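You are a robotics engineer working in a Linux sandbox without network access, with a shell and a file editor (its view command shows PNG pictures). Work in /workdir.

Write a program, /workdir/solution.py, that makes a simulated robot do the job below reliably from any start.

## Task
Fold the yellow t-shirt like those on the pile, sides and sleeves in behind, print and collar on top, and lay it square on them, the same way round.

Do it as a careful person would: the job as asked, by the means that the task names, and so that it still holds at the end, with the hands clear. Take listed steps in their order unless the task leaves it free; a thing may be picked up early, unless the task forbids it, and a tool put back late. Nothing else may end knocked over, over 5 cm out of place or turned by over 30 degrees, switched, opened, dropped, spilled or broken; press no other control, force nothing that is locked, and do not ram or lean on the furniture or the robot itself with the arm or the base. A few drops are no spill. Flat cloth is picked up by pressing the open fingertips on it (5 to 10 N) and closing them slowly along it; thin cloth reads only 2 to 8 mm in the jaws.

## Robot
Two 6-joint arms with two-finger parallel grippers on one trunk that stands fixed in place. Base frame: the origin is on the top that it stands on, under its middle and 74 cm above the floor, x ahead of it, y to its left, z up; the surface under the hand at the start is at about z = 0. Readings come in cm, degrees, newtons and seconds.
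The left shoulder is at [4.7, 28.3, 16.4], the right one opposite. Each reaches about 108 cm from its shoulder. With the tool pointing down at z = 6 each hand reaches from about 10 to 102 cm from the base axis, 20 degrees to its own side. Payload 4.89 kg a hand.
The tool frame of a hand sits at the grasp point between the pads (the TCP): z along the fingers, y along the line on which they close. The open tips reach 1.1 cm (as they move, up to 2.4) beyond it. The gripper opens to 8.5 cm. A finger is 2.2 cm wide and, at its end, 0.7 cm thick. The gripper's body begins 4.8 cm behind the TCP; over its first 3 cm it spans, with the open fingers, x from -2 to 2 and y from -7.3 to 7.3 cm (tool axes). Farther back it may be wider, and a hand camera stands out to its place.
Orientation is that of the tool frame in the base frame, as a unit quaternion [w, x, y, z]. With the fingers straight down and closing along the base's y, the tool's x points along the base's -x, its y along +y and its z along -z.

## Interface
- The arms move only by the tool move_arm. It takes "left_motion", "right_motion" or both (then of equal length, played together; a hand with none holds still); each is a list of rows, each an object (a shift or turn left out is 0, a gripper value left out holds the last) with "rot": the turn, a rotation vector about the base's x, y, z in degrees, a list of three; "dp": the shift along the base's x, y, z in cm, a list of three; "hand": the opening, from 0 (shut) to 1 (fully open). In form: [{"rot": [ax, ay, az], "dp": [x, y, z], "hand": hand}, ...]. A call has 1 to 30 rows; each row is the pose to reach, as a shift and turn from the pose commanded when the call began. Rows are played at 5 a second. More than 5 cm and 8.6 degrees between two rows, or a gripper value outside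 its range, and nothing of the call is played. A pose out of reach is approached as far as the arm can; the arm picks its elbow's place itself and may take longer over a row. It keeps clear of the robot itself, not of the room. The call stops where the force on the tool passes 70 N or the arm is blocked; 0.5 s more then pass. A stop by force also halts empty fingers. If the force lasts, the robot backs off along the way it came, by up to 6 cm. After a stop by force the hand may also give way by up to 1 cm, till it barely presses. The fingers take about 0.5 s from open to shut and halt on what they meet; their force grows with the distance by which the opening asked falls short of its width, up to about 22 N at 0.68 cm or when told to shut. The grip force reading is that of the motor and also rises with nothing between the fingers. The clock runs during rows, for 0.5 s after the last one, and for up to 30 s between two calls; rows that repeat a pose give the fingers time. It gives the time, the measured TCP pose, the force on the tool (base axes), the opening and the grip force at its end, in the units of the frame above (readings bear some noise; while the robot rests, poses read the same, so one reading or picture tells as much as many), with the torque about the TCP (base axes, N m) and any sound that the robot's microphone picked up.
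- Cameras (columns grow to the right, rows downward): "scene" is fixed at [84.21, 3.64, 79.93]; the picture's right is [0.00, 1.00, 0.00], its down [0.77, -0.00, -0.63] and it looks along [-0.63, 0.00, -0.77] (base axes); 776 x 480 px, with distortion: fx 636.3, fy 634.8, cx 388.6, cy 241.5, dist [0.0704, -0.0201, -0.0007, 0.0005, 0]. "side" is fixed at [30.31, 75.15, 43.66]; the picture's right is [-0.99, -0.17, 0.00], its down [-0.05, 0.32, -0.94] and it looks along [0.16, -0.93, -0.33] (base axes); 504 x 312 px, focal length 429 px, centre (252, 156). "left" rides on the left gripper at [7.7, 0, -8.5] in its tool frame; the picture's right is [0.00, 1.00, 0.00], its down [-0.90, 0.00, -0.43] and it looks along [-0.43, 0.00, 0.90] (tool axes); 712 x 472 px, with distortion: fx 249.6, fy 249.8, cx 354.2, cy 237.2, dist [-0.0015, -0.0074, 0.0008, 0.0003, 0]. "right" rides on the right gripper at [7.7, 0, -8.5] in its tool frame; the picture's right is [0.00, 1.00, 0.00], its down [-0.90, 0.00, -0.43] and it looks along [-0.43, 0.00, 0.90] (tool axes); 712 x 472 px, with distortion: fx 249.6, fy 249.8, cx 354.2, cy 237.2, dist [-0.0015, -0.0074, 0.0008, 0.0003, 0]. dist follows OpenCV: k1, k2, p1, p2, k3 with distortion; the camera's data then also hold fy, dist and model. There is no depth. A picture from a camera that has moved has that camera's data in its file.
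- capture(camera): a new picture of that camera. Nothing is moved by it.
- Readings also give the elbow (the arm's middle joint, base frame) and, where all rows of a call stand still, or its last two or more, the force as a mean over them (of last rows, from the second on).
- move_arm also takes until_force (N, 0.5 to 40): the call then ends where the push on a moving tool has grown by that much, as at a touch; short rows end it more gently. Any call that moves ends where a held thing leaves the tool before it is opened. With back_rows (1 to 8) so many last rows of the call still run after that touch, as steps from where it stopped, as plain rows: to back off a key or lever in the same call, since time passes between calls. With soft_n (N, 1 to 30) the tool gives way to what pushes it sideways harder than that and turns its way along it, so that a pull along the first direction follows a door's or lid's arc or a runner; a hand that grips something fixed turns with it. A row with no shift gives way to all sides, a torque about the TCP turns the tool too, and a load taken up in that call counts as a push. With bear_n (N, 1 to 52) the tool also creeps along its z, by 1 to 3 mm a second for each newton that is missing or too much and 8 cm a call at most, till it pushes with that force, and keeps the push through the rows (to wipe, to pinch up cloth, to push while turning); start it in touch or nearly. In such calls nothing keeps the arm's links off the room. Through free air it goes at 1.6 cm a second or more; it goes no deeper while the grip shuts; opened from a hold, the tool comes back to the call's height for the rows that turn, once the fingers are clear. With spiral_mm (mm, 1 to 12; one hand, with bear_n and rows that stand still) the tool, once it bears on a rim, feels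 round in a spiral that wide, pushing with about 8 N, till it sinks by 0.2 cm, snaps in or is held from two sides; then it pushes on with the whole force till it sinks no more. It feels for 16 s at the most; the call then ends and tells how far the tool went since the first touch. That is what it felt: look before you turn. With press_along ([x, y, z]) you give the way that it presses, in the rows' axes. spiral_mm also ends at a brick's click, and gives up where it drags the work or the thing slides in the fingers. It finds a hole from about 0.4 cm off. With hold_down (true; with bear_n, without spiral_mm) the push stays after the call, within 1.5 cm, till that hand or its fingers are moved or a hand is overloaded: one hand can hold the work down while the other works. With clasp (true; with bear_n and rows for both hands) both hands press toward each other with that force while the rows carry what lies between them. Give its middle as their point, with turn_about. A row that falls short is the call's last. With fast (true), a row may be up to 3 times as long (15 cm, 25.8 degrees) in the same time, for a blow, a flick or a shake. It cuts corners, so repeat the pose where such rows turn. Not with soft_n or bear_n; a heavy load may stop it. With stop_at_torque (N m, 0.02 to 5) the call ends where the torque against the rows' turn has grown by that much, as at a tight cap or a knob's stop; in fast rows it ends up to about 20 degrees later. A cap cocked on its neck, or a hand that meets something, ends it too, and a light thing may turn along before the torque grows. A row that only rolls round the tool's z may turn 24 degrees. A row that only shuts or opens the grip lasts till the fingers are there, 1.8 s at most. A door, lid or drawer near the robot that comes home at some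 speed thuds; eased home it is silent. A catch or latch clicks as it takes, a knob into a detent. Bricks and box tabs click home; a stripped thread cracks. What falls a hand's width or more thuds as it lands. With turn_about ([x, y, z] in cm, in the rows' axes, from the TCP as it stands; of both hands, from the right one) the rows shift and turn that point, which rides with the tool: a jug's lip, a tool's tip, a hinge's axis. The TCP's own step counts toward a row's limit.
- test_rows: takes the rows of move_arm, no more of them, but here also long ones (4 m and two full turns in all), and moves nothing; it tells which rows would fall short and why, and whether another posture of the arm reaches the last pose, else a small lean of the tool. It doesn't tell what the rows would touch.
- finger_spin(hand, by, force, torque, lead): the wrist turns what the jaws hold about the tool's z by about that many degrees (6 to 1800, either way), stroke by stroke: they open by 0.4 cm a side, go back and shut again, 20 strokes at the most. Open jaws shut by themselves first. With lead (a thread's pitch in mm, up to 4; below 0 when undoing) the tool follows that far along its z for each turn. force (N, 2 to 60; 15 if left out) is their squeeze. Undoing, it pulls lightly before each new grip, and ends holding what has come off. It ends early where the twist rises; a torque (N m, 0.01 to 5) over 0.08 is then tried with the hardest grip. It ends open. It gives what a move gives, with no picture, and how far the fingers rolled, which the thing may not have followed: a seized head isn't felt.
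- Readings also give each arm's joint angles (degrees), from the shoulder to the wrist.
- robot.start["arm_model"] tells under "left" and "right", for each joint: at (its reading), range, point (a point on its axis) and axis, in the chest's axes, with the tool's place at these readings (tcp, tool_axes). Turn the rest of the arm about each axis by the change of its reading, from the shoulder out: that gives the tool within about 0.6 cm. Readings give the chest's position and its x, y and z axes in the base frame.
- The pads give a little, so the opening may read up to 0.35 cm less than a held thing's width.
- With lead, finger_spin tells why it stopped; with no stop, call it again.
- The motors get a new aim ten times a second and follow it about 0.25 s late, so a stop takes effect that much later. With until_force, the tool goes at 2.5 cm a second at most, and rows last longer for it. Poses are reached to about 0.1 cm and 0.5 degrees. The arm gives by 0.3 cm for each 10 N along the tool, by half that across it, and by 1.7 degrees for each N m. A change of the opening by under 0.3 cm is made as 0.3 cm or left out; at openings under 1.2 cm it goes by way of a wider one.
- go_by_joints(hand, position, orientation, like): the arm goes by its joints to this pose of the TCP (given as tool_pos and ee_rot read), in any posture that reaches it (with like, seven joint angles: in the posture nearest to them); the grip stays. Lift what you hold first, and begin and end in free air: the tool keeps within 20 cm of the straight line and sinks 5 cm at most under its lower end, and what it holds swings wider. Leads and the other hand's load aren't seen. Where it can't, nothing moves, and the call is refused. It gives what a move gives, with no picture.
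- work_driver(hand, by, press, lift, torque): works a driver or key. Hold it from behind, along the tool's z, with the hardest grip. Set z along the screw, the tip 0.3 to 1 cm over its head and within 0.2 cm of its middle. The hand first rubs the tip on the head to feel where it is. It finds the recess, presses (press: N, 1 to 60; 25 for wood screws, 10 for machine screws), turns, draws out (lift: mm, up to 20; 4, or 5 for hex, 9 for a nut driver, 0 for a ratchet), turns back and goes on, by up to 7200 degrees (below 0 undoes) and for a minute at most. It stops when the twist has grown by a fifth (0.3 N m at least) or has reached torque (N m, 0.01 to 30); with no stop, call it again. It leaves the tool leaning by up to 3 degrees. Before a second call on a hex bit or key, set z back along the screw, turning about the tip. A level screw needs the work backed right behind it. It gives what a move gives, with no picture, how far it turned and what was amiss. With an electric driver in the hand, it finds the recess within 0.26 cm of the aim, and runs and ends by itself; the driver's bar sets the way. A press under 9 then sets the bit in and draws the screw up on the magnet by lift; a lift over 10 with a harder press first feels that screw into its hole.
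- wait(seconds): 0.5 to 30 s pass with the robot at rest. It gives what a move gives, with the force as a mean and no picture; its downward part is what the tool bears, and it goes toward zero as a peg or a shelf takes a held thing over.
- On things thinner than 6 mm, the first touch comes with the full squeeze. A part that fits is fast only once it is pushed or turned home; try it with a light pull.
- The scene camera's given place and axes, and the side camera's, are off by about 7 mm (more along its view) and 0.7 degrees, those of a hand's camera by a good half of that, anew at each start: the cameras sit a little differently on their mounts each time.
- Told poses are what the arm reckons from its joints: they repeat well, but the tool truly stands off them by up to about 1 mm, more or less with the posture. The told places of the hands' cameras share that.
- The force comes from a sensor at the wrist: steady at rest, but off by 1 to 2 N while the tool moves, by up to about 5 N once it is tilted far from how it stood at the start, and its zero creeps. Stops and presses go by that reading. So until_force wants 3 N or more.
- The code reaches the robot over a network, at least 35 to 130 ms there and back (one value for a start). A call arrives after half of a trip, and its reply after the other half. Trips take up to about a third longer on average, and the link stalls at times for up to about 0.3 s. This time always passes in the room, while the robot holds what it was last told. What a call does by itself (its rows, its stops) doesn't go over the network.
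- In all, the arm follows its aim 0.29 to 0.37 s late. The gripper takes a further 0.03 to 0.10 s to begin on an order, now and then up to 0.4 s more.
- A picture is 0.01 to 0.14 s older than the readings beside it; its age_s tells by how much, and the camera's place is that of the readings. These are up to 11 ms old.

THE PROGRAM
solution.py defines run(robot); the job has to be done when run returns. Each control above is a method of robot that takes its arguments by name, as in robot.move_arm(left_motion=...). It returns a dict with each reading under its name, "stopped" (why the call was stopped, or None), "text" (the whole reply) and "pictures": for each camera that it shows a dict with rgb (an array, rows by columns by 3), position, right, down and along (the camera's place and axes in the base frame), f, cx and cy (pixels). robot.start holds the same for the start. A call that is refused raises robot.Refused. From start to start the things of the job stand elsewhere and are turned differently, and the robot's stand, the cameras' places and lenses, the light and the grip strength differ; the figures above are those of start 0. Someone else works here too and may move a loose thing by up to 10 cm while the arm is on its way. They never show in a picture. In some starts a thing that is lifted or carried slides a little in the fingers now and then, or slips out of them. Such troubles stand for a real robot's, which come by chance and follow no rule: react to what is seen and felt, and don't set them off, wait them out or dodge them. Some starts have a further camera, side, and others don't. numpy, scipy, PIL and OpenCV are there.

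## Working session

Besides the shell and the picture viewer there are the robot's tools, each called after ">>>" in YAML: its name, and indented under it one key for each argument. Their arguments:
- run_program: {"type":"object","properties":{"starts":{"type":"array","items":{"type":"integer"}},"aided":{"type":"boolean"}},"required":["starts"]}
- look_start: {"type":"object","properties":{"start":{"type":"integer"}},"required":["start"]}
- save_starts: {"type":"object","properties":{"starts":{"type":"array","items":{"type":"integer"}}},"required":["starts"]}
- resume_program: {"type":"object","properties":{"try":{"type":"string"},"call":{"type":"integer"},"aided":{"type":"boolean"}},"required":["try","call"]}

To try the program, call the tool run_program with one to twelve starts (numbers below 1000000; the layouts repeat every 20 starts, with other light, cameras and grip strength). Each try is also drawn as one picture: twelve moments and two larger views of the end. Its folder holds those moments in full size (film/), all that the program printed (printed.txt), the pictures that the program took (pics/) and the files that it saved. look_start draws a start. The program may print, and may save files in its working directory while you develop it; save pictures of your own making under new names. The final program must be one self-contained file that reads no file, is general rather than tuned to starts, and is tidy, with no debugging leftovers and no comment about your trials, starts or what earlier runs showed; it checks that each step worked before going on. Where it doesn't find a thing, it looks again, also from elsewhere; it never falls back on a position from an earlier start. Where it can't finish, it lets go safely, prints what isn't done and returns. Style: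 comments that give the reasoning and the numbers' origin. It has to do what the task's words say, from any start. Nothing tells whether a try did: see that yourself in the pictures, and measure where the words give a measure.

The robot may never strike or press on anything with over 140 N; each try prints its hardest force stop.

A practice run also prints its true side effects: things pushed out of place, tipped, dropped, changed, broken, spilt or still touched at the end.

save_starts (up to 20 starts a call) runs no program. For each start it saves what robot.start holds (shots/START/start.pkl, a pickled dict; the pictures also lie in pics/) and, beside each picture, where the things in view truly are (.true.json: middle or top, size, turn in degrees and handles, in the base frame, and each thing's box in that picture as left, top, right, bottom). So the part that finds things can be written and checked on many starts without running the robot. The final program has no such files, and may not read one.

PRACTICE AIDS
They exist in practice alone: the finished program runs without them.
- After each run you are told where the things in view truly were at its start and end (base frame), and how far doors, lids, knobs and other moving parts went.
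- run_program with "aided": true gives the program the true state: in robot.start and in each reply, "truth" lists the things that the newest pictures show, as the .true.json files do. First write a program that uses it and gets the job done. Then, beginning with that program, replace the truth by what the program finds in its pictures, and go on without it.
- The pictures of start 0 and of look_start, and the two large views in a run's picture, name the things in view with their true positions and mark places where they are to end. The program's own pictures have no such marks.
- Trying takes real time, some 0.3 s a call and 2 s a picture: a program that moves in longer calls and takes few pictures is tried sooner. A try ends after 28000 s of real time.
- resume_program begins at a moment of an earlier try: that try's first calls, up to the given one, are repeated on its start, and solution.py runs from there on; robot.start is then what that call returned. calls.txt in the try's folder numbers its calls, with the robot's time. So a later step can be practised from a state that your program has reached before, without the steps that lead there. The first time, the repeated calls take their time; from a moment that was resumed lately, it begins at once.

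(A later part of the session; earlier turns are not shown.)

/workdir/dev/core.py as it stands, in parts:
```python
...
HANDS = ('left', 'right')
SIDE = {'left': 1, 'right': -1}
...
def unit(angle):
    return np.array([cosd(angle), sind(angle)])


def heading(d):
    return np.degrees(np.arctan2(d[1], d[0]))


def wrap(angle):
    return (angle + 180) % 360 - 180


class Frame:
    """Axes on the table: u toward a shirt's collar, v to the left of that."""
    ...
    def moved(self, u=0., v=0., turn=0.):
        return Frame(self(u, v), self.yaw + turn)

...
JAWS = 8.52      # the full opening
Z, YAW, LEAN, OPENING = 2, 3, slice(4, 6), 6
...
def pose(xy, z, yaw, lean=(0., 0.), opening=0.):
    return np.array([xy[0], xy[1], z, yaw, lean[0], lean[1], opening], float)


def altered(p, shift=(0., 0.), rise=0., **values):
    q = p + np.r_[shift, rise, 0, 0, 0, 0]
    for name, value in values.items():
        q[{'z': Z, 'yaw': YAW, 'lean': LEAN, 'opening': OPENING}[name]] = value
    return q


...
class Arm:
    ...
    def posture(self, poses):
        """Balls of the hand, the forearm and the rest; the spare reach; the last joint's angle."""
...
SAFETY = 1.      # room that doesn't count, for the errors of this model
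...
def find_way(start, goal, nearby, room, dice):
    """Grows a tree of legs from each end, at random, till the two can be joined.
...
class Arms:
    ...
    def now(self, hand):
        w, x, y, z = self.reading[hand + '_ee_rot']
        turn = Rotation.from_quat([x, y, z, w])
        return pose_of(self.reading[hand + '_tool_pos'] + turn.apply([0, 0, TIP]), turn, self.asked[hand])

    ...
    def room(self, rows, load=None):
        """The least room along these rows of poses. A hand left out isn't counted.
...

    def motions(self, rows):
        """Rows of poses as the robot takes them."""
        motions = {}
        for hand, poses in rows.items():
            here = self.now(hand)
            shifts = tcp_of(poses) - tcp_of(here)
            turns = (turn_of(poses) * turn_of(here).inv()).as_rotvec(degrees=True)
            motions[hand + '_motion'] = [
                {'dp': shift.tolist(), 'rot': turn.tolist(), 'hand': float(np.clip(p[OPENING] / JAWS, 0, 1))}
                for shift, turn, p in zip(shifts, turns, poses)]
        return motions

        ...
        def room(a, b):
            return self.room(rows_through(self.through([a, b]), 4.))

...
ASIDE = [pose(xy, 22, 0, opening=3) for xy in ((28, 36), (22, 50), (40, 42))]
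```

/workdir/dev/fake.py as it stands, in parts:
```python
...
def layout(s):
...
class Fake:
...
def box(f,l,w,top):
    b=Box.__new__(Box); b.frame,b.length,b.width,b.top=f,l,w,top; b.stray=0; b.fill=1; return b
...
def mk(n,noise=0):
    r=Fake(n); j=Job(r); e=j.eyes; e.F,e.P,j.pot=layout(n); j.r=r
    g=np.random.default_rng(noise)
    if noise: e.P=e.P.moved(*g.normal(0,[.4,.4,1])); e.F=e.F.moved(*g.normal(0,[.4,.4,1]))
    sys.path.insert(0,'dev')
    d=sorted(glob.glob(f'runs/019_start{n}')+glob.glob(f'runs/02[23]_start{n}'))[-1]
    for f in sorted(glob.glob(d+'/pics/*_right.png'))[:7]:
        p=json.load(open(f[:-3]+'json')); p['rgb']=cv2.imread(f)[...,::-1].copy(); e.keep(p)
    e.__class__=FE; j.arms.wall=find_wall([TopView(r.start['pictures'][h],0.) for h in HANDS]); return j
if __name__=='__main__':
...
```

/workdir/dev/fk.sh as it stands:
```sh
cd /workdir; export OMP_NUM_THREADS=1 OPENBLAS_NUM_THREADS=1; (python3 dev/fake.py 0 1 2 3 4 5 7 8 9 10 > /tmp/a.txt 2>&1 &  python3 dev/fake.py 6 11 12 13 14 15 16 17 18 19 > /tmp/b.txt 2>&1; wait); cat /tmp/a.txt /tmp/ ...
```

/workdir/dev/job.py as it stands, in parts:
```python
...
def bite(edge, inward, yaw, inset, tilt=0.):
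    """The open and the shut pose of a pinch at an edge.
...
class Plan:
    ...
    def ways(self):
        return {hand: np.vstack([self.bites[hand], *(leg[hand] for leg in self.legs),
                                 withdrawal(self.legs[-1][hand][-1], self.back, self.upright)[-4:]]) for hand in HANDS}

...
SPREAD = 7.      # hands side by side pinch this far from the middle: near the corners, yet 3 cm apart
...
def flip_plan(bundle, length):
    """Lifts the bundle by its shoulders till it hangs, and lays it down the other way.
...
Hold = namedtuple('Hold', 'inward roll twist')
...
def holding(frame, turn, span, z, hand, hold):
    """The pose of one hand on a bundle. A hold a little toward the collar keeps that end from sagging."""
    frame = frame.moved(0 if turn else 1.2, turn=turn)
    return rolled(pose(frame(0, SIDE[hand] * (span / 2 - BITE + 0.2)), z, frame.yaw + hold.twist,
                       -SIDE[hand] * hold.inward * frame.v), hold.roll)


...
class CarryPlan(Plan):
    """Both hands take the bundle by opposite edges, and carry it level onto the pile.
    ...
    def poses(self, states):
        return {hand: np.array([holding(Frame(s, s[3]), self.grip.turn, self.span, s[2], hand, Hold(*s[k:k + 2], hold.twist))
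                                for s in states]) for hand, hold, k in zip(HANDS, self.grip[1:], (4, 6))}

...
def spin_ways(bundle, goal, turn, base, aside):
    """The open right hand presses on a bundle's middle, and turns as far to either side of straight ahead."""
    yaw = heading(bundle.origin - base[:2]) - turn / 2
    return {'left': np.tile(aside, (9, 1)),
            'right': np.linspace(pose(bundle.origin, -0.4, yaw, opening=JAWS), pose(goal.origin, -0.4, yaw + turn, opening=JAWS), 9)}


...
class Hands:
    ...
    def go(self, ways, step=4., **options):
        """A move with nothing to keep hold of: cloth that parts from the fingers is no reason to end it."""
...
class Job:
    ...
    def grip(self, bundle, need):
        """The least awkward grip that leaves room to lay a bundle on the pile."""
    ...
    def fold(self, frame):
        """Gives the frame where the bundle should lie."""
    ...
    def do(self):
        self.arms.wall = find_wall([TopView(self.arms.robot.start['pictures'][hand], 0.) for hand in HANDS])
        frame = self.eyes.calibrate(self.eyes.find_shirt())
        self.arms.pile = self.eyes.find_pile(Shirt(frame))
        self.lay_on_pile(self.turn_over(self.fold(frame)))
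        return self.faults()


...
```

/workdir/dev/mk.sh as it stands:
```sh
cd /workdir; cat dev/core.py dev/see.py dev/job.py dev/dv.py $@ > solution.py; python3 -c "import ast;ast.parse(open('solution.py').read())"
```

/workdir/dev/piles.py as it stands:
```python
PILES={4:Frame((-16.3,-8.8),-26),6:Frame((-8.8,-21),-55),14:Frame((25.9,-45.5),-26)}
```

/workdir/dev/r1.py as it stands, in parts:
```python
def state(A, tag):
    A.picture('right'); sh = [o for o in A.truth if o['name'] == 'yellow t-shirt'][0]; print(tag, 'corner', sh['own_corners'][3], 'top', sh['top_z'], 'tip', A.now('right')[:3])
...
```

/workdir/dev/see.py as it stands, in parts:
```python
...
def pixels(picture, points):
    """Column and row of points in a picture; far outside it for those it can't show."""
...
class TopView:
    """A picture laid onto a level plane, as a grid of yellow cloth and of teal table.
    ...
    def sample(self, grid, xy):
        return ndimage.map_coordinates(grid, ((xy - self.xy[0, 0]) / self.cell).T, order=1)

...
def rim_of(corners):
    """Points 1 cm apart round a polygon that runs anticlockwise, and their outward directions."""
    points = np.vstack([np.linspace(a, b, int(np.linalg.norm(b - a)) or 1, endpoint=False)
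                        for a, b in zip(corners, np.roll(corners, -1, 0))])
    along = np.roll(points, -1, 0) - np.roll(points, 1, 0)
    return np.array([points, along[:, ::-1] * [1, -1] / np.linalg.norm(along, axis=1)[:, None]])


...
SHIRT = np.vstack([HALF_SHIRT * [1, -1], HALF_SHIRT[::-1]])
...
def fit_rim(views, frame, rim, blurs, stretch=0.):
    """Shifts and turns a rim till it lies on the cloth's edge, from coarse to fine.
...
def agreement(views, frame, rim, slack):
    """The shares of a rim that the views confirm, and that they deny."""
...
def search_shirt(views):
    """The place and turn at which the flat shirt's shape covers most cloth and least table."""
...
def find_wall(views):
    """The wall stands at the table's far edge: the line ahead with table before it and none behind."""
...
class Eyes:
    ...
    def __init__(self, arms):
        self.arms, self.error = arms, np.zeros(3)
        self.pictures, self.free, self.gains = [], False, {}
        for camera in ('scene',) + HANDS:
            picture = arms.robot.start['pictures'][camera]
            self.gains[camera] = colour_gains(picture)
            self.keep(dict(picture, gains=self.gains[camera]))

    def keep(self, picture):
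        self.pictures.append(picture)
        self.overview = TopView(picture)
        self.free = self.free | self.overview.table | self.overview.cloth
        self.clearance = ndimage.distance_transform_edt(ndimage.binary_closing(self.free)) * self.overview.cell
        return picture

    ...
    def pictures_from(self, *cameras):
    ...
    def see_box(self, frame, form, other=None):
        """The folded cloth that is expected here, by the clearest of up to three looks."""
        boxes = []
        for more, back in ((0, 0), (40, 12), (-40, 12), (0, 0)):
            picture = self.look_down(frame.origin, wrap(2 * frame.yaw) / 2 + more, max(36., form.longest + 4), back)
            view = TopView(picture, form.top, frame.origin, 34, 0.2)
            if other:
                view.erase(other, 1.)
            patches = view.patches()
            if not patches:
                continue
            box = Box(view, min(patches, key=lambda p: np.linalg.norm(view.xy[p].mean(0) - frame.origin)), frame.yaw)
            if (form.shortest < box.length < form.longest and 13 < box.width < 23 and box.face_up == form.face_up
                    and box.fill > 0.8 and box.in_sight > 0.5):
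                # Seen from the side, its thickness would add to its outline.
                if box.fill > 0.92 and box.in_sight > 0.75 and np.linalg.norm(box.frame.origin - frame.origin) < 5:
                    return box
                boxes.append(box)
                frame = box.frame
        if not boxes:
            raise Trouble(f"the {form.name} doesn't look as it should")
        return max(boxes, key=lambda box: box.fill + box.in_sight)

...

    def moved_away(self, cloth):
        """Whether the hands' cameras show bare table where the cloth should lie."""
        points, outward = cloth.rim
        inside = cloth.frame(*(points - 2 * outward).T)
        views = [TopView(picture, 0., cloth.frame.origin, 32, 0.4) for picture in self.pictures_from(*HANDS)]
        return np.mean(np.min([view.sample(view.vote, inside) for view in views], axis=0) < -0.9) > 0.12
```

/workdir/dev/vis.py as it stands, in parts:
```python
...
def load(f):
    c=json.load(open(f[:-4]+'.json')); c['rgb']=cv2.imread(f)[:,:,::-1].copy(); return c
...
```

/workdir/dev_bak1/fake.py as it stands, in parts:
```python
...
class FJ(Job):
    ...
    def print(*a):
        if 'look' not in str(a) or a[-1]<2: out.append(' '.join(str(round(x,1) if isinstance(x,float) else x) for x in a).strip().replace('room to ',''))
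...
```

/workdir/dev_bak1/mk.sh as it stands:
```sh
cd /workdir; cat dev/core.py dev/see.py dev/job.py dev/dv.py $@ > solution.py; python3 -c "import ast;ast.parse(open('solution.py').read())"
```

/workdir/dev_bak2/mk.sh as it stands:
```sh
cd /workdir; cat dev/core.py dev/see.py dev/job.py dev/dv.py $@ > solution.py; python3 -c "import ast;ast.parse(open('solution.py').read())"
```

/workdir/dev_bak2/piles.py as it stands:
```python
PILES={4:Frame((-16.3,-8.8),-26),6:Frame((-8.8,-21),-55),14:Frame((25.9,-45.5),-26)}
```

View /workdir/pics/m.png

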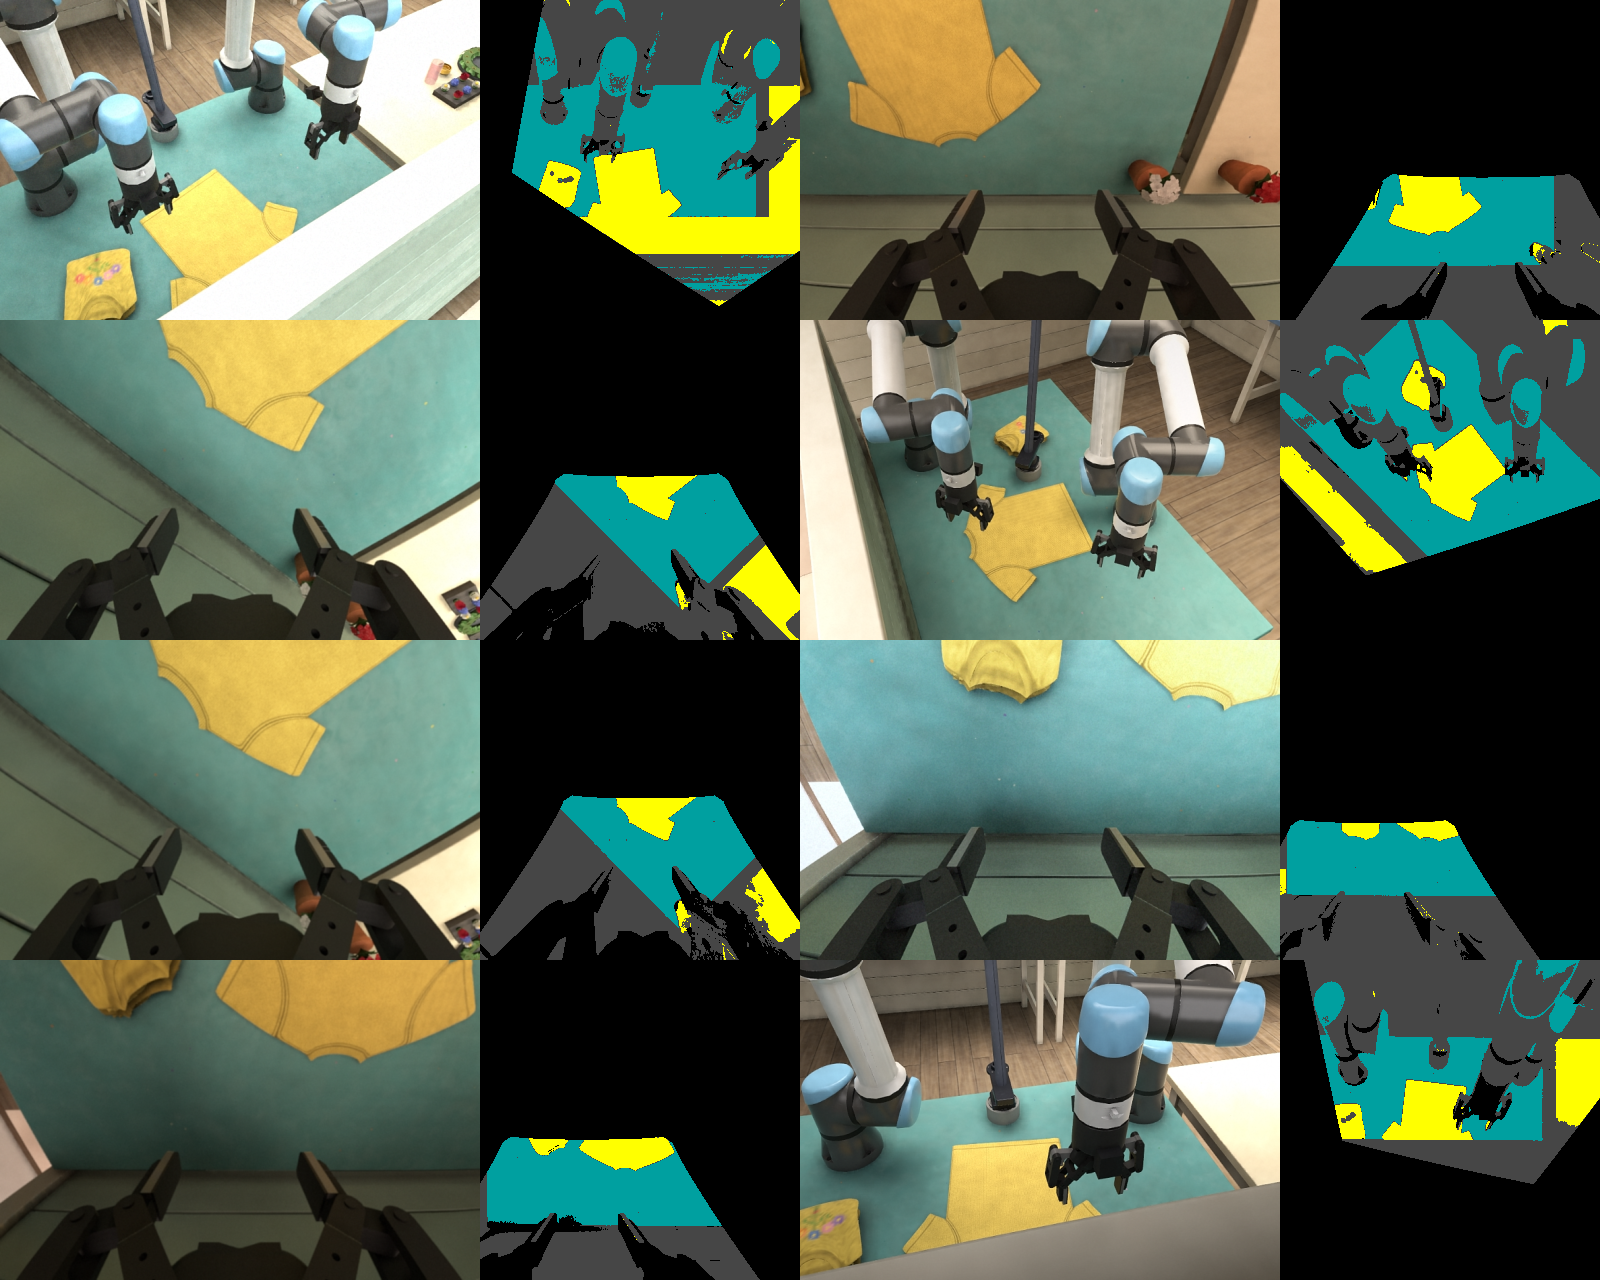

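```bash
cd /workdir; cat > dev/k6.py <<'E'
import sys; args=sys.argv[1:]; sys.argv=sys.argv[:1]
exec(open('dev/fake.py').read().split("if __name__")[0])
W={}
for n in sorted(int(x) for x in os.listdir('shots')):
    r=Fake(n); j=Job(r); e=j.eyes; F,P,_=layout(n%20)
    views=[TopView(p) for p in e.pictures]; rim=rim_of(SHIRT)
    fr,_=fit_rim(views,search_shirt(views),rim,(2.5,1.)); c,d=agreement(views,fr,rim,2.)
    w=find_wall([TopView(p,0.) for p in e.pictures[1:3]]); w=w and (round(heading(w[0])),round(w[1],1)); W.setdefault(n%20,[]).append(w)
    err=np.linalg.norm(fr.origin-F.origin),abs(wrap(fr.yaw-F.yaw))
    if err[0]>2.5 or err[1]>4 or c<0.45 or d>0.08: print(n,np.round(err,1),round(c,2),round(d,2))
for k,v in W.items(): print(k,v[:6])
E
python3 dev/k6.py
cat > dev/k7.py <<'E'
import glob,cv2,numpy as np
from scipy import ndimage
res=[]
for d in sorted(glob.glob('runs/0[23]*_start*')):
    best=(0,None,None)
    for f in sorted(glob.glob(d+'/pics/*_right.png'))[1::3]:
        im=cv2.imread(f)[40:300,220:490,::-1]; m=im[...,:2].min(2)>240
        w=m&(im[...,2]>200)
        if w.sum()>best[0]: best=(int(w.sum()),f,np.percentile(im[...,2][w],[50,95]))
    res.append(best)
for r in sorted(res,key=lambda r:-r[0])[:12]: print(r)
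E
python3 dev/k7.py
```

```text
13 [0.3 0.4] 0.69 0.1
307 [0.8 0.3] 0.62 0.18
313 [3.1 0.1] 0.63 0.09
335 [1.  1.6] 0.43 0.05
0 [(0, 82.8), (-1, 83.2), (0, 82.8), (0, 82.8), (0, 82.8), (0, 82.8)]
1 [(0, 83.6), (0, 82.0), (0, 82.8), (1, 82.8)]
2 [(-1, 83.0), (0, 82.8), (0, 82.0), (0, 82.8)]
3 [(0, 73.2), (0, 73.2), (0, 73.2), (0, 72.4)]
4 [(-45, 52.9), (-46, 52.3), (-45, 52.9), (-45, 52.3), (-45, 52.3)]
5 [(0, 82.8), (0, 82.8), (0, 82.8), (0, 82.8)]
6 [(-45, 58.0), (-45, 58.5), (-45, 58.5), (-45, 58.0)]
7 [(0, 83.6), (0, 82.8), (0, 82.8), (0, 82.0)]
8 [(0, 82.8), (0, 82.8), (0, 82.8), (0, 82.0)]
9 [(1, 72.8), (0, 73.2), (0, 72.4), (0, 73.2)]
10 [(0, 82.8), (0, 82.0), (0, 82.8), (0, 83.6)]
11 [(0, 77.2), (0, 78.0), (0, 77.2), (-1, 76.1)]
12 [(0, 82.8), (0, 82.0), (0, 83.6), (0, 82.8)]
13 [(0, 78.0), (0, 78.0), (0, 78.0), (0, 77.2)]
14 [(0, 78.0), (0, 78.0), (0, 78.0), (0, 77.2)]
15 [(0, 82.8), (-1, 83.3), (0, 82.8), (0, 82.0)]
16 [(0, 82.8), (0, 82.8), (0, 82.8), (0, 82.0)]
17 [(0, 82.8), (0, 82.8), (0, 82.8), (0, 82.8)]
18 [(0, 78.0), (0, 78.0), (0, 78.0), (0, 78.0)]
19 [(0, 82.8), (0, 82.0), (0, 83.6)]
(27139, 'runs/023_start11/pics/019_right.png', array([246., 255.]))
(156, 'runs/023_start19/pics/019_right.png', array([207.  , 217.25]))
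(0, None, None)
(0, None, None)
(0, None, None)
(0, None, None)
(0, None, None)
(0, None, None)
(0, None, None)
(0, None, None)
(0, None, None)
(0, None, None)
```

```bash
cd /workdir; python3 - <<'E'
s=open('dev/see.py').read()
a=s.index("    def moved_away(self, cloth):")
s=s[:a]+'''    def moved_away(self, cloth):
        """Whether the hands' cameras show bare table where the cloth should lie."""
        if self.missed and np.linalg.norm(self.missed.origin - cloth.frame.origin) < 1:
            return False      # it has been found in that very place since, so these cameras mislead here
        points, outward = cloth.rim
        inside = cloth.frame(*(points - 2 * outward).T)
        views = [TopView(picture, 0., cloth.frame.origin, 32, 0.4) for picture in self.pictures_from(*HANDS)]
        # The caps on the arms' joints have nearly the table's colour.
        bare = [(view.sample(view.vote, inside) < -0.9) & ~self.arms.hide(inside, view.eye) for view in views]
        if np.any(bare, axis=0).mean() < 0.12:
            return False
        self.missed = cloth.frame
        return True
'''
s=s.replace("        self.arms, self.error = arms, np.zeros(3)\n","        self.arms, self.error, self.missed = arms, np.zeros(3), None\n")
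open('dev/see.py','w').write(s)
s=open('dev/core.py').read()
s=s.replace('''    def motions(self, rows):
''','''    def hide(self, xy, eye):
        """Which of these places on the table the arms hide from an eye."""
        balls = np.hstack([part for hand in HANDS for part in self.arm[hand].posture(self.now(hand)[None])[1:3]])[0]
        rays, centres = np.c_[xy, np.zeros(len(xy))] - eye, balls[:, None, :3] - eye
        nearest = rays * np.clip(np.sum(centres * rays, -1) / np.sum(rays ** 2, -1), 0, 1)[..., None]
        return np.any(np.linalg.norm(nearest - centres, axis=-1) < balls[:, 3:] + SAFETY, axis=0)

    def motions(self, rows):
''')
open('dev/core.py','w').write(s)
s=open('dev/job.py').read()
s=s.replace("find_wall([TopView(self.arms.robot.start['pictures'][hand], 0.) for hand in HANDS])","find_wall([TopView(picture, 0.) for picture in self.eyes.pictures[1:]])")
open('dev/job.py','w').write(s)
E
cat > dev/h5.py <<'E'
import sys; args=sys.argv[1:]; sys.argv=sys.argv[:1]
exec(open('dev/fake.py').read().split("if __name__")[0])
sys.path.insert(0,'dev'); from vis import load
d='runs/030_start14'; fl=sorted(glob.glob(d+'/pics/*_left.png'))[-1]; k=int(fl.split('/')[-1][:3]); fr=f'{d}/pics/{k+1:03d}_right.png'
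F=Frame((25.5,-45.5),-26.3); b=box(F,18,16.3,4.1)
j=Job(Fake(14)); ims=[]; ps={'left':load(fl),'right':load(fr)}; j.arms.reading=dict(j.arms.reading)
for h,p in ps.items():
    p['gains']=j.eyes.gains[h]; al,dn,y=(np.array(p[k]) for k in ('along','down','right')); z=0.9*al-0.43*dn; x=-0.43*al-0.9*dn
    j.arms.reading[h+'_tool_pos']=p['position']-7.7*x+8.5*z; j.arms.reading[h+'_ee_rot']=Rotation.from_matrix(np.c_[x,y,z]).as_quat()[[3,0,1,2]]
for h,p in ps.items():
    v=TopView(p,0.,F.origin,32,0.4); pts,out=b.rim; ins=F(*(pts-2*out).T); s=v.sample(v.vote,ins); hid=j.arms.hide(ins,v.eye); c,r=pixels(p,np.c_[ins,0*ins[:,0]])
    im=p['rgb'].copy()
    for x,y,t,hh in zip(c,r,s,hid): cv2.circle(im,(int(x),int(y)),2,(255,0,255) if hh else (255,0,0) if t<-0.9 else (255,255,255),-1)
    print(np.mean(s<-0.9),np.mean((s<-0.9)&~hid)); ims.append(im)
cv2.imwrite('pics/m.png',np.hstack(ims)[...,::-1])
E
python3 dev/h5.py
```

```text
0.22058823529411764 0.0
0.0 0.0
```

View /workdir/pics/m.png

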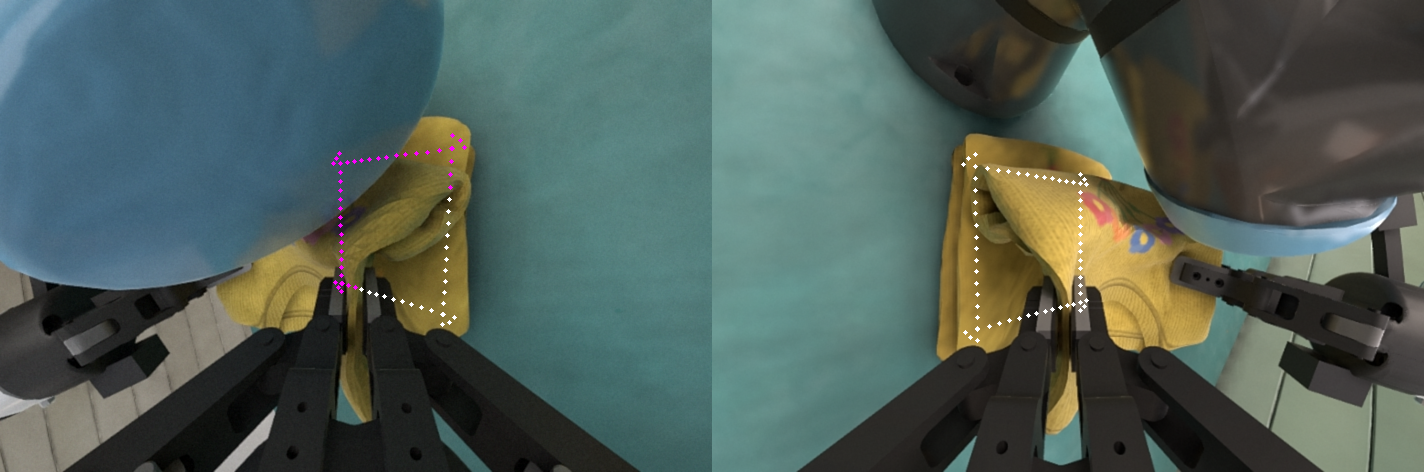

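```bash
cd /workdir; awk 'length>120{print FILENAME":"FNR": "length": "$0}' dev/core.py dev/see.py dev/job.py; python3 -m pyflakes --version; cat dev/piles.py | head -20; cat dev/mont.py
```

```text
dev/see.py:289: 126:             for away, turn in itertools.product((back, back + 10, back + 20), (0, 30, -30, 60, -60, 90, -90, 135, -135, 180)):
dev/job.py:64: 122:     bites = {sleeve: bite(shirt(7.8, side * 22.5), -unit(shirt.yaw + side * (90 + slant)), shirt.yaw + side * slant, 2.9),
dev/job.py:102: 122:     bites = {hand: bite(fold(-0.6, SIDE[hand] * SPREAD), fold.u, fold.yaw - SIDE[hand] * 90, inset, 25) for hand in HANDS}
dev/job.py:164: 125:         return {hand: np.array([holding(Frame(s, s[3]), self.grip.turn, self.span, s[2], hand, Hold(*s[k:k + 2], hold.twist))
dev/job.py:168: 133:         return self.poses(np.vstack([np.linspace(a, b, 2 + int(max(np.linalg.norm((b - a)[:3]) / 4.5, abs(b - a)[3:].max() / 7)))[1:]
dev/job.py:180: 121:             state[Z], state[4:] = np.clip(state[Z], self.ends[0][Z], 25), np.clip(state[4:], [10, -40] * 2, [55, 40] * 2)
dev/job.py:186: 121:         self.legs[1] = self.along(find_way(*self.ends, nearby, lambda *leg: arms.room(self.along(leg), load), arms.dice))
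dev/job.py:193: 130:     return {hand: np.array([pose(f(10 * SIDE[hand] * mirror - 1, SIDE[hand] * (side - 5.5)), z, f.yaw - 45 * mirror, opening=JAWS)
dev/job.py:201: 133:             'right': np.linspace(pose(bundle.origin, -0.4, yaw, opening=JAWS), pose(goal.origin, -0.4, yaw + turn, opening=JAWS), 9)}
dev/job.py:251: 131:             self.go({hand: [altered(p, z=self.arms.now(hand)[Z]) for p in way[part]] for hand, way in ways.items()}, 2., **bearing)
dev/job.py:330: 124:         return (spin_ways(cloth.frame, goal, turn, self.arms.arm['right'].base, aside) for turn in turns for aside in ASIDE)
dev/job.py:435: 122:             return [lambda at: flip_plan(at, bundle.length), lambda at: CarryPlan(at.moved(turn=180), bundle, pile, grip)]
PILES={4:Frame((-16.3,-8.8),-26),6:Frame((-8.8,-21),-55),14:Frame((25.9,-45.5),-26)}
import sys,cv2,numpy as np,glob,os
# usage: mont.py out cols width files...
out,cols,w=sys.argv[1],int(sys.argv[2]),int(sys.argv[3]); fs=sys.argv[4:]
ims=[]
for f in fs:
    im=cv2.imread(f); h=int(w*im.shape[0]/im.shape[1]); im=cv2.resize(im,(w,h),interpolation=cv2.INTER_AREA if w<im.shape[1] else cv2.INTER_CUBIC)
    cv2.putText(im,'/'.join(f.split('/')[1:2]+f.split('/')[-1:])[:-4],(4,14),0,0.45,(255,255,255),1); ims.append(im)
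H=max(i.shape[0] for i in ims); ims=[np.vstack([i,np.zeros((H-i.shape[0],w,3),np.uint8)]) for i in ims]
while len(ims)%cols: ims.append(np.zeros_like(ims[0]))
cv2.imwrite(out,np.vstack([np.hstack(ims[i:i+cols]) for i in range(0,len(ims),cols)]))
python3.13: No module named pyflakes
```

```bash
cd /workdir; python3 - <<'E'
def rep(s,a,b):
    assert s.count(a)==1,a
    return s.replace(a,b)
s=open('dev/see.py').read()
s=rep(s,'''            for away, turn in itertools.product((back, back + 10, back + 20), (0, 30, -30, 60, -60, 90, -90, 135, -135, 180)):
''','''            turns = (0, 30, -30, 60, -60, 90, -90, 135, -135, 180)
            for away, turn in itertools.product((back, back + 10, back + 20), turns):
''')
s=rep(s,"by the clearest of up to three looks","by the clearest of up to four looks")
open('dev/see.py','w').write(s)
s=open('dev/job.py').read()
s=rep(s,'''    bites = {sleeve: bite(shirt(7.8, side * 22.5), -unit(shirt.yaw + side * (90 + slant)), shirt.yaw + side * slant, 2.9),
''','''    cuff = shirt.moved(7.8, side * 22.5, side * slant)
    bites = {sleeve: bite(cuff.origin, -side * cuff.v, cuff.yaw, 2.9),
''')
s=rep(s,'''    bites = {hand: bite(fold(-0.6, SIDE[hand] * SPREAD), fold.u, fold.yaw - SIDE[hand] * 90, inset, 25) for hand in HANDS}
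''','''    bites = {hand: bite(fold(-0.6, SIDE[hand] * SPREAD), fold.u, fold.yaw - SIDE[hand] * 90, inset, 25)
             for hand in HANDS}
''')
s=rep(s,'''        return {hand: np.array([holding(Frame(s, s[3]), self.grip.turn, self.span, s[2], hand, Hold(*s[k:k + 2], hold.twist))
                                for s in states]) for hand, hold, k in zip(HANDS, self.grip[1:], (4, 6))}

    def along(self, stops):
        return self.poses(np.vstack([np.linspace(a, b, 2 + int(max(np.linalg.norm((b - a)[:3]) / 4.5, abs(b - a)[3:].max() / 7)))[1:]
                                     for a, b in zip(stops, stops[1:])]))
''','''        return {hand: np.array([holding(Frame(state, state[YAW]), self.grip.turn, self.span, state[Z], hand,
                                        Hold(*state[k:k + 2], hold.twist)) for state in states])
                for hand, hold, k in zip(HANDS, self.grip[1:], (4, 6))}

    def along(self, stops):
        """The poses on the way through these states, a row apart."""
        def between(a, b):
            return np.linspace(a, b, 2 + int(max(np.linalg.norm((b - a)[:3]) / 4.5, abs(b - a)[3:].max() / 7)))[1:]

        return self.poses(np.vstack([between(a, b) for a, b in zip(stops, stops[1:])]))
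''')
s=rep(s,'''            state[Z], state[4:] = np.clip(state[Z], self.ends[0][Z], 25), np.clip(state[4:], [10, -40] * 2, [55, 40] * 2)
''','''            state[Z] = np.clip(state[Z], self.ends[0][Z], 25)
            state[4:] = np.clip(state[4:], [10, -40] * 2, [55, 40] * 2)
''')
s=rep(s,'''        self.legs[1] = self.along(find_way(*self.ends, nearby, lambda *leg: arms.room(self.along(leg), load), arms.dice))
''','''        stops = find_way(*self.ends, nearby, lambda *leg: arms.room(self.along(leg), load), arms.dice)
        self.legs[1] = self.along(stops)
''')
s=rep(s,'''    return {hand: np.array([pose(f(10 * SIDE[hand] * mirror - 1, SIDE[hand] * (side - 5.5)), z, f.yaw - 45 * mirror, opening=JAWS)
                            for f in frames]) for hand, side in zip(HANDS, cloth.sides)}
''','''    return {hand: np.array([pose(at(10 * SIDE[hand] * mirror - 1, SIDE[hand] * (side - 5.5)), z,
                                 at.yaw - 45 * mirror, opening=JAWS) for at in frames])
            for hand, side in zip(HANDS, cloth.sides)}
''')
s=rep(s,'''    return {'left': np.tile(aside, (9, 1)),
            'right': np.linspace(pose(bundle.origin, -0.4, yaw, opening=JAWS), pose(goal.origin, -0.4, yaw + turn, opening=JAWS), 9)}
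''','''    ends = pose(bundle.origin, -0.4, yaw, opening=JAWS), pose(goal.origin, -0.4, yaw + turn, opening=JAWS)
    return {'left': np.tile(aside, (9, 1)), 'right': np.linspace(*ends, 9)}
''')
s=rep(s,'''            self.go({hand: [altered(p, z=self.arms.now(hand)[Z]) for p in way[part]] for hand, way in ways.items()}, 2., **bearing)
''','''            self.go({hand: [altered(p, z=self.arms.now(hand)[Z]) for p in way[part]] for hand, way in ways.items()},
                    2., **bearing)
''')
s=rep(s,'''        return (spin_ways(cloth.frame, goal, turn, self.arms.arm['right'].base, aside) for turn in turns for aside in ASIDE)
''','''        base = self.arms.arm['right'].base
        return (spin_ways(cloth.frame, goal, turn, base, aside) for turn in turns for aside in ASIDE)
''')
s=rep(s,'''            return [lambda at: flip_plan(at, bundle.length), lambda at: CarryPlan(at.moved(turn=180), bundle, pile, grip)]
''','''            return [lambda at: flip_plan(at, bundle.length),
                    lambda at: CarryPlan(at.moved(turn=180), bundle, pile, grip)]
''')
open('dev/job.py','w').write(s)
s=open('dev/fake.py').read()
s=s.replace("[...,::-1].copy(); e.keep(p)","[...,::-1].copy(); p['gains']=e.gains['right']; e.keep(p)").replace("find_wall([TopView(r.start['pictures'][h],0.) for h in HANDS]); return j","find_wall([TopView(p,0.) for p in e.pictures[1:3]]); del e.pictures[3:]; return j")
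open('dev/fake.py','w').write(s)
E
awk 'length>120{print FILENAME":"FNR": "length}' dev/core.py dev/see.py dev/job.py; time sh dev/fk.sh
```

```text
0 [39.1  5.6] 12 | 3.2 | 2.6 | 2.4 | slide2 [48.  9.] 152 | 2.4 | grip 0 (40, 0, 0) (40, 0, 0) | 5.5 | pot 21 rows 708 cpu 3
1 [36.8 14.2] 1 | slide3 [39.  9.] 25 | 2.9 | 2.3 | 2.4 | slide2 [48. 12.] 174 | 2.4 | grip 0 (40, 0, 0) (40, 0, 0) | 6.8 | pot 22 rows 752 cpu 5
2 [46.8 -4.6] 9 | 6.6 | 4.7 | 2.4 | slide2 [51. -3.] 147 | 2.1 | grip 0 (40, 0, 0) (40, 0, 0) | 6.8 | pot 99 rows 712 cpu 4
3 [32.8 -5.9] 2 | slide3 [39. -6.] -6 | 2.5 | 1.9 | 0.7 | slide2 [42. -6.] -137 | 2.4 | grip 0 (30, -8, 180) (40, 8, 0) | 0.5 | pot 18 rows 781 cpu 9
4 [24.9  7.2] -53 | slide3 none | slide1 [39.  6.] -13 | 3.0 | slide2 [27.  3.] -61 | 2.1 | 0.7 | slide2 [33.  6.] -150 | 2.4 | grip -90 (40, 0, 0) (40, 0, 180) | 1.9 | pot 20 rows 1009 cpu 144
5 [43.9 11.2] -2 | slide3 [45.  9.] -2 | 4.3 | 2.1 | 2.4 | slide2 [48.  9.] -160 | 2.4 | grip 0 (40, -8, 180) (40, 0, 0) | 1.2 | pot 99 rows 793 cpu 5
7 [38.  11.8] 1 | slide3 [39.  6.] 9 | 2.7 | 2.9 | 2.4 | slide2 [48.  9.] 176 | 2.4 | grip 0 (40, 0, 0) (40, 0, 0) | 6.1 | pot 23 rows 755 cpu 6
8 [37.8  1.9] 8 | 2.0 | 0.9 | 2.4 | slide2 [48.  3.] -144 | 2.4 | grip 0 (40, -8, 180) (40, 0, 0) | 1.1 | pot 16 rows 708 cpu 4
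9 [31.5 -5.4] 8 | slide3 [39. -3.] -0 | 3.2 | 2.2 | 0.8 | slide2 [42. -3.] -137 | 2.4 | grip 0 (40, -8, 180) (40, 0, 0) | 0.8 | pot 15 rows 789 cpu 12
10 [41.6  3.7] 20 | 4.4 | 3.1 | 2.4 | slide2 [48.  6.] 160 | 2.4 | grip 0 (40, 0, 0) (40, 0, 0) | 6.8 | pot 22 rows 714 cpu 4
6 [28.7  4.1] -68 | slide3 none | slide1 [42. 12.] -12 | 2.2 | slide2 [36. 12.] 28 | 1.1 | 2.4 | slide2 [51. 30.] 165 | 1.2 | grip 0 (40, 0, 0) (40, 0, 180) | 1.6 | pot 8 rows 942 cpu 100
11 [30.  -2.7] -8 | slide3 [39. -3.] 0 | 3.2 | 2.2 | 2.4 | slide2 [45. -3.] 179 | 2.2 | grip 0 (40, 0, 0) (40, 0, 0) | 6.8 | pot 20 rows 764 cpu 5
12 [40.2  9.5] -15 | slide3 [45.  9.] -7 | 4.8 | 2.1 | 2.4 | slide2 [51.  9.] 145 | 2.3 | grip 0 (40, 0, 0) (10, 24, 0) | 0.8 | pot 19 rows 769 cpu 4
13 [32.1 -3.2] -7 | slide3 [39. -3.] -7 | 2.3 | 2.6 | 2.4 | slide2 [45. -3.] -173 | 2.4 | grip 0 (40, 0, 180) (40, 0, 0) | 2.3 | pot 99 rows 787 cpu 4
14 [30.6 -8.4] 7 | slide3 [42. -6.] -1 | 3.0 | 3.3 | 2.4 | slide2 [45. -6.] 154 | 2.4 | grip 0 (40, 16, 0) (30, 16, 0) | 0.6 | pot 17 rows 781 cpu 6
15 [35.7 -1.4] 1 | slide3 [39.  0.] 1 | 2.4 | 2.2 | 2.4 | slide2 [48.  0.] 168 | 2.4 | grip 0 (40, 0, 0) (40, 0, 0) | 6.8 | pot 19 rows 765 cpu 5
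16 [34.9 -6.6] -2 | slide3 [39. -6.] -10 | 2.8 | 2.1 | 2.4 | slide2 [48. -9.] -151 | 2.4 | grip 0 (40, -8, 180) (40, 0, 0) | 0.9 | pot 22 rows 784 cpu 4
17 [35.8  1.5] -12 | slide3 [39.  0.] -4 | 2.1 | 3.0 | 2.4 | slide2 [48.  0.] -156 | 2.4 | grip 0 (40, 0, 180) (40, 0, 0) | 0.7 | pot 21 rows 781 cpu 4
18 [38.8 -4. ] -23 | 1.3 | 1.6 | 2.4 | slide2 [45. -9.] -164 | 2.1 | grip 0 (30, -8, 180) (40, 0, 0) | 0.9 | pot 99 rows 738 cpu 5
19 [43.2 -3.5] -9 | 6.1 | 5.8 | 2.4 | slide2 [51. -6.] -143 | 2.4 | grip 0 (40, 0, 0) (40, 0, 0) | 6.8 | pot 99 rows 705 cpu 4
real	3m17.033s
user	5m22.888s
sys	0m0.562s
```

```bash
cd /workdir; sh dev/mk.sh
```

```text
(no output)
```

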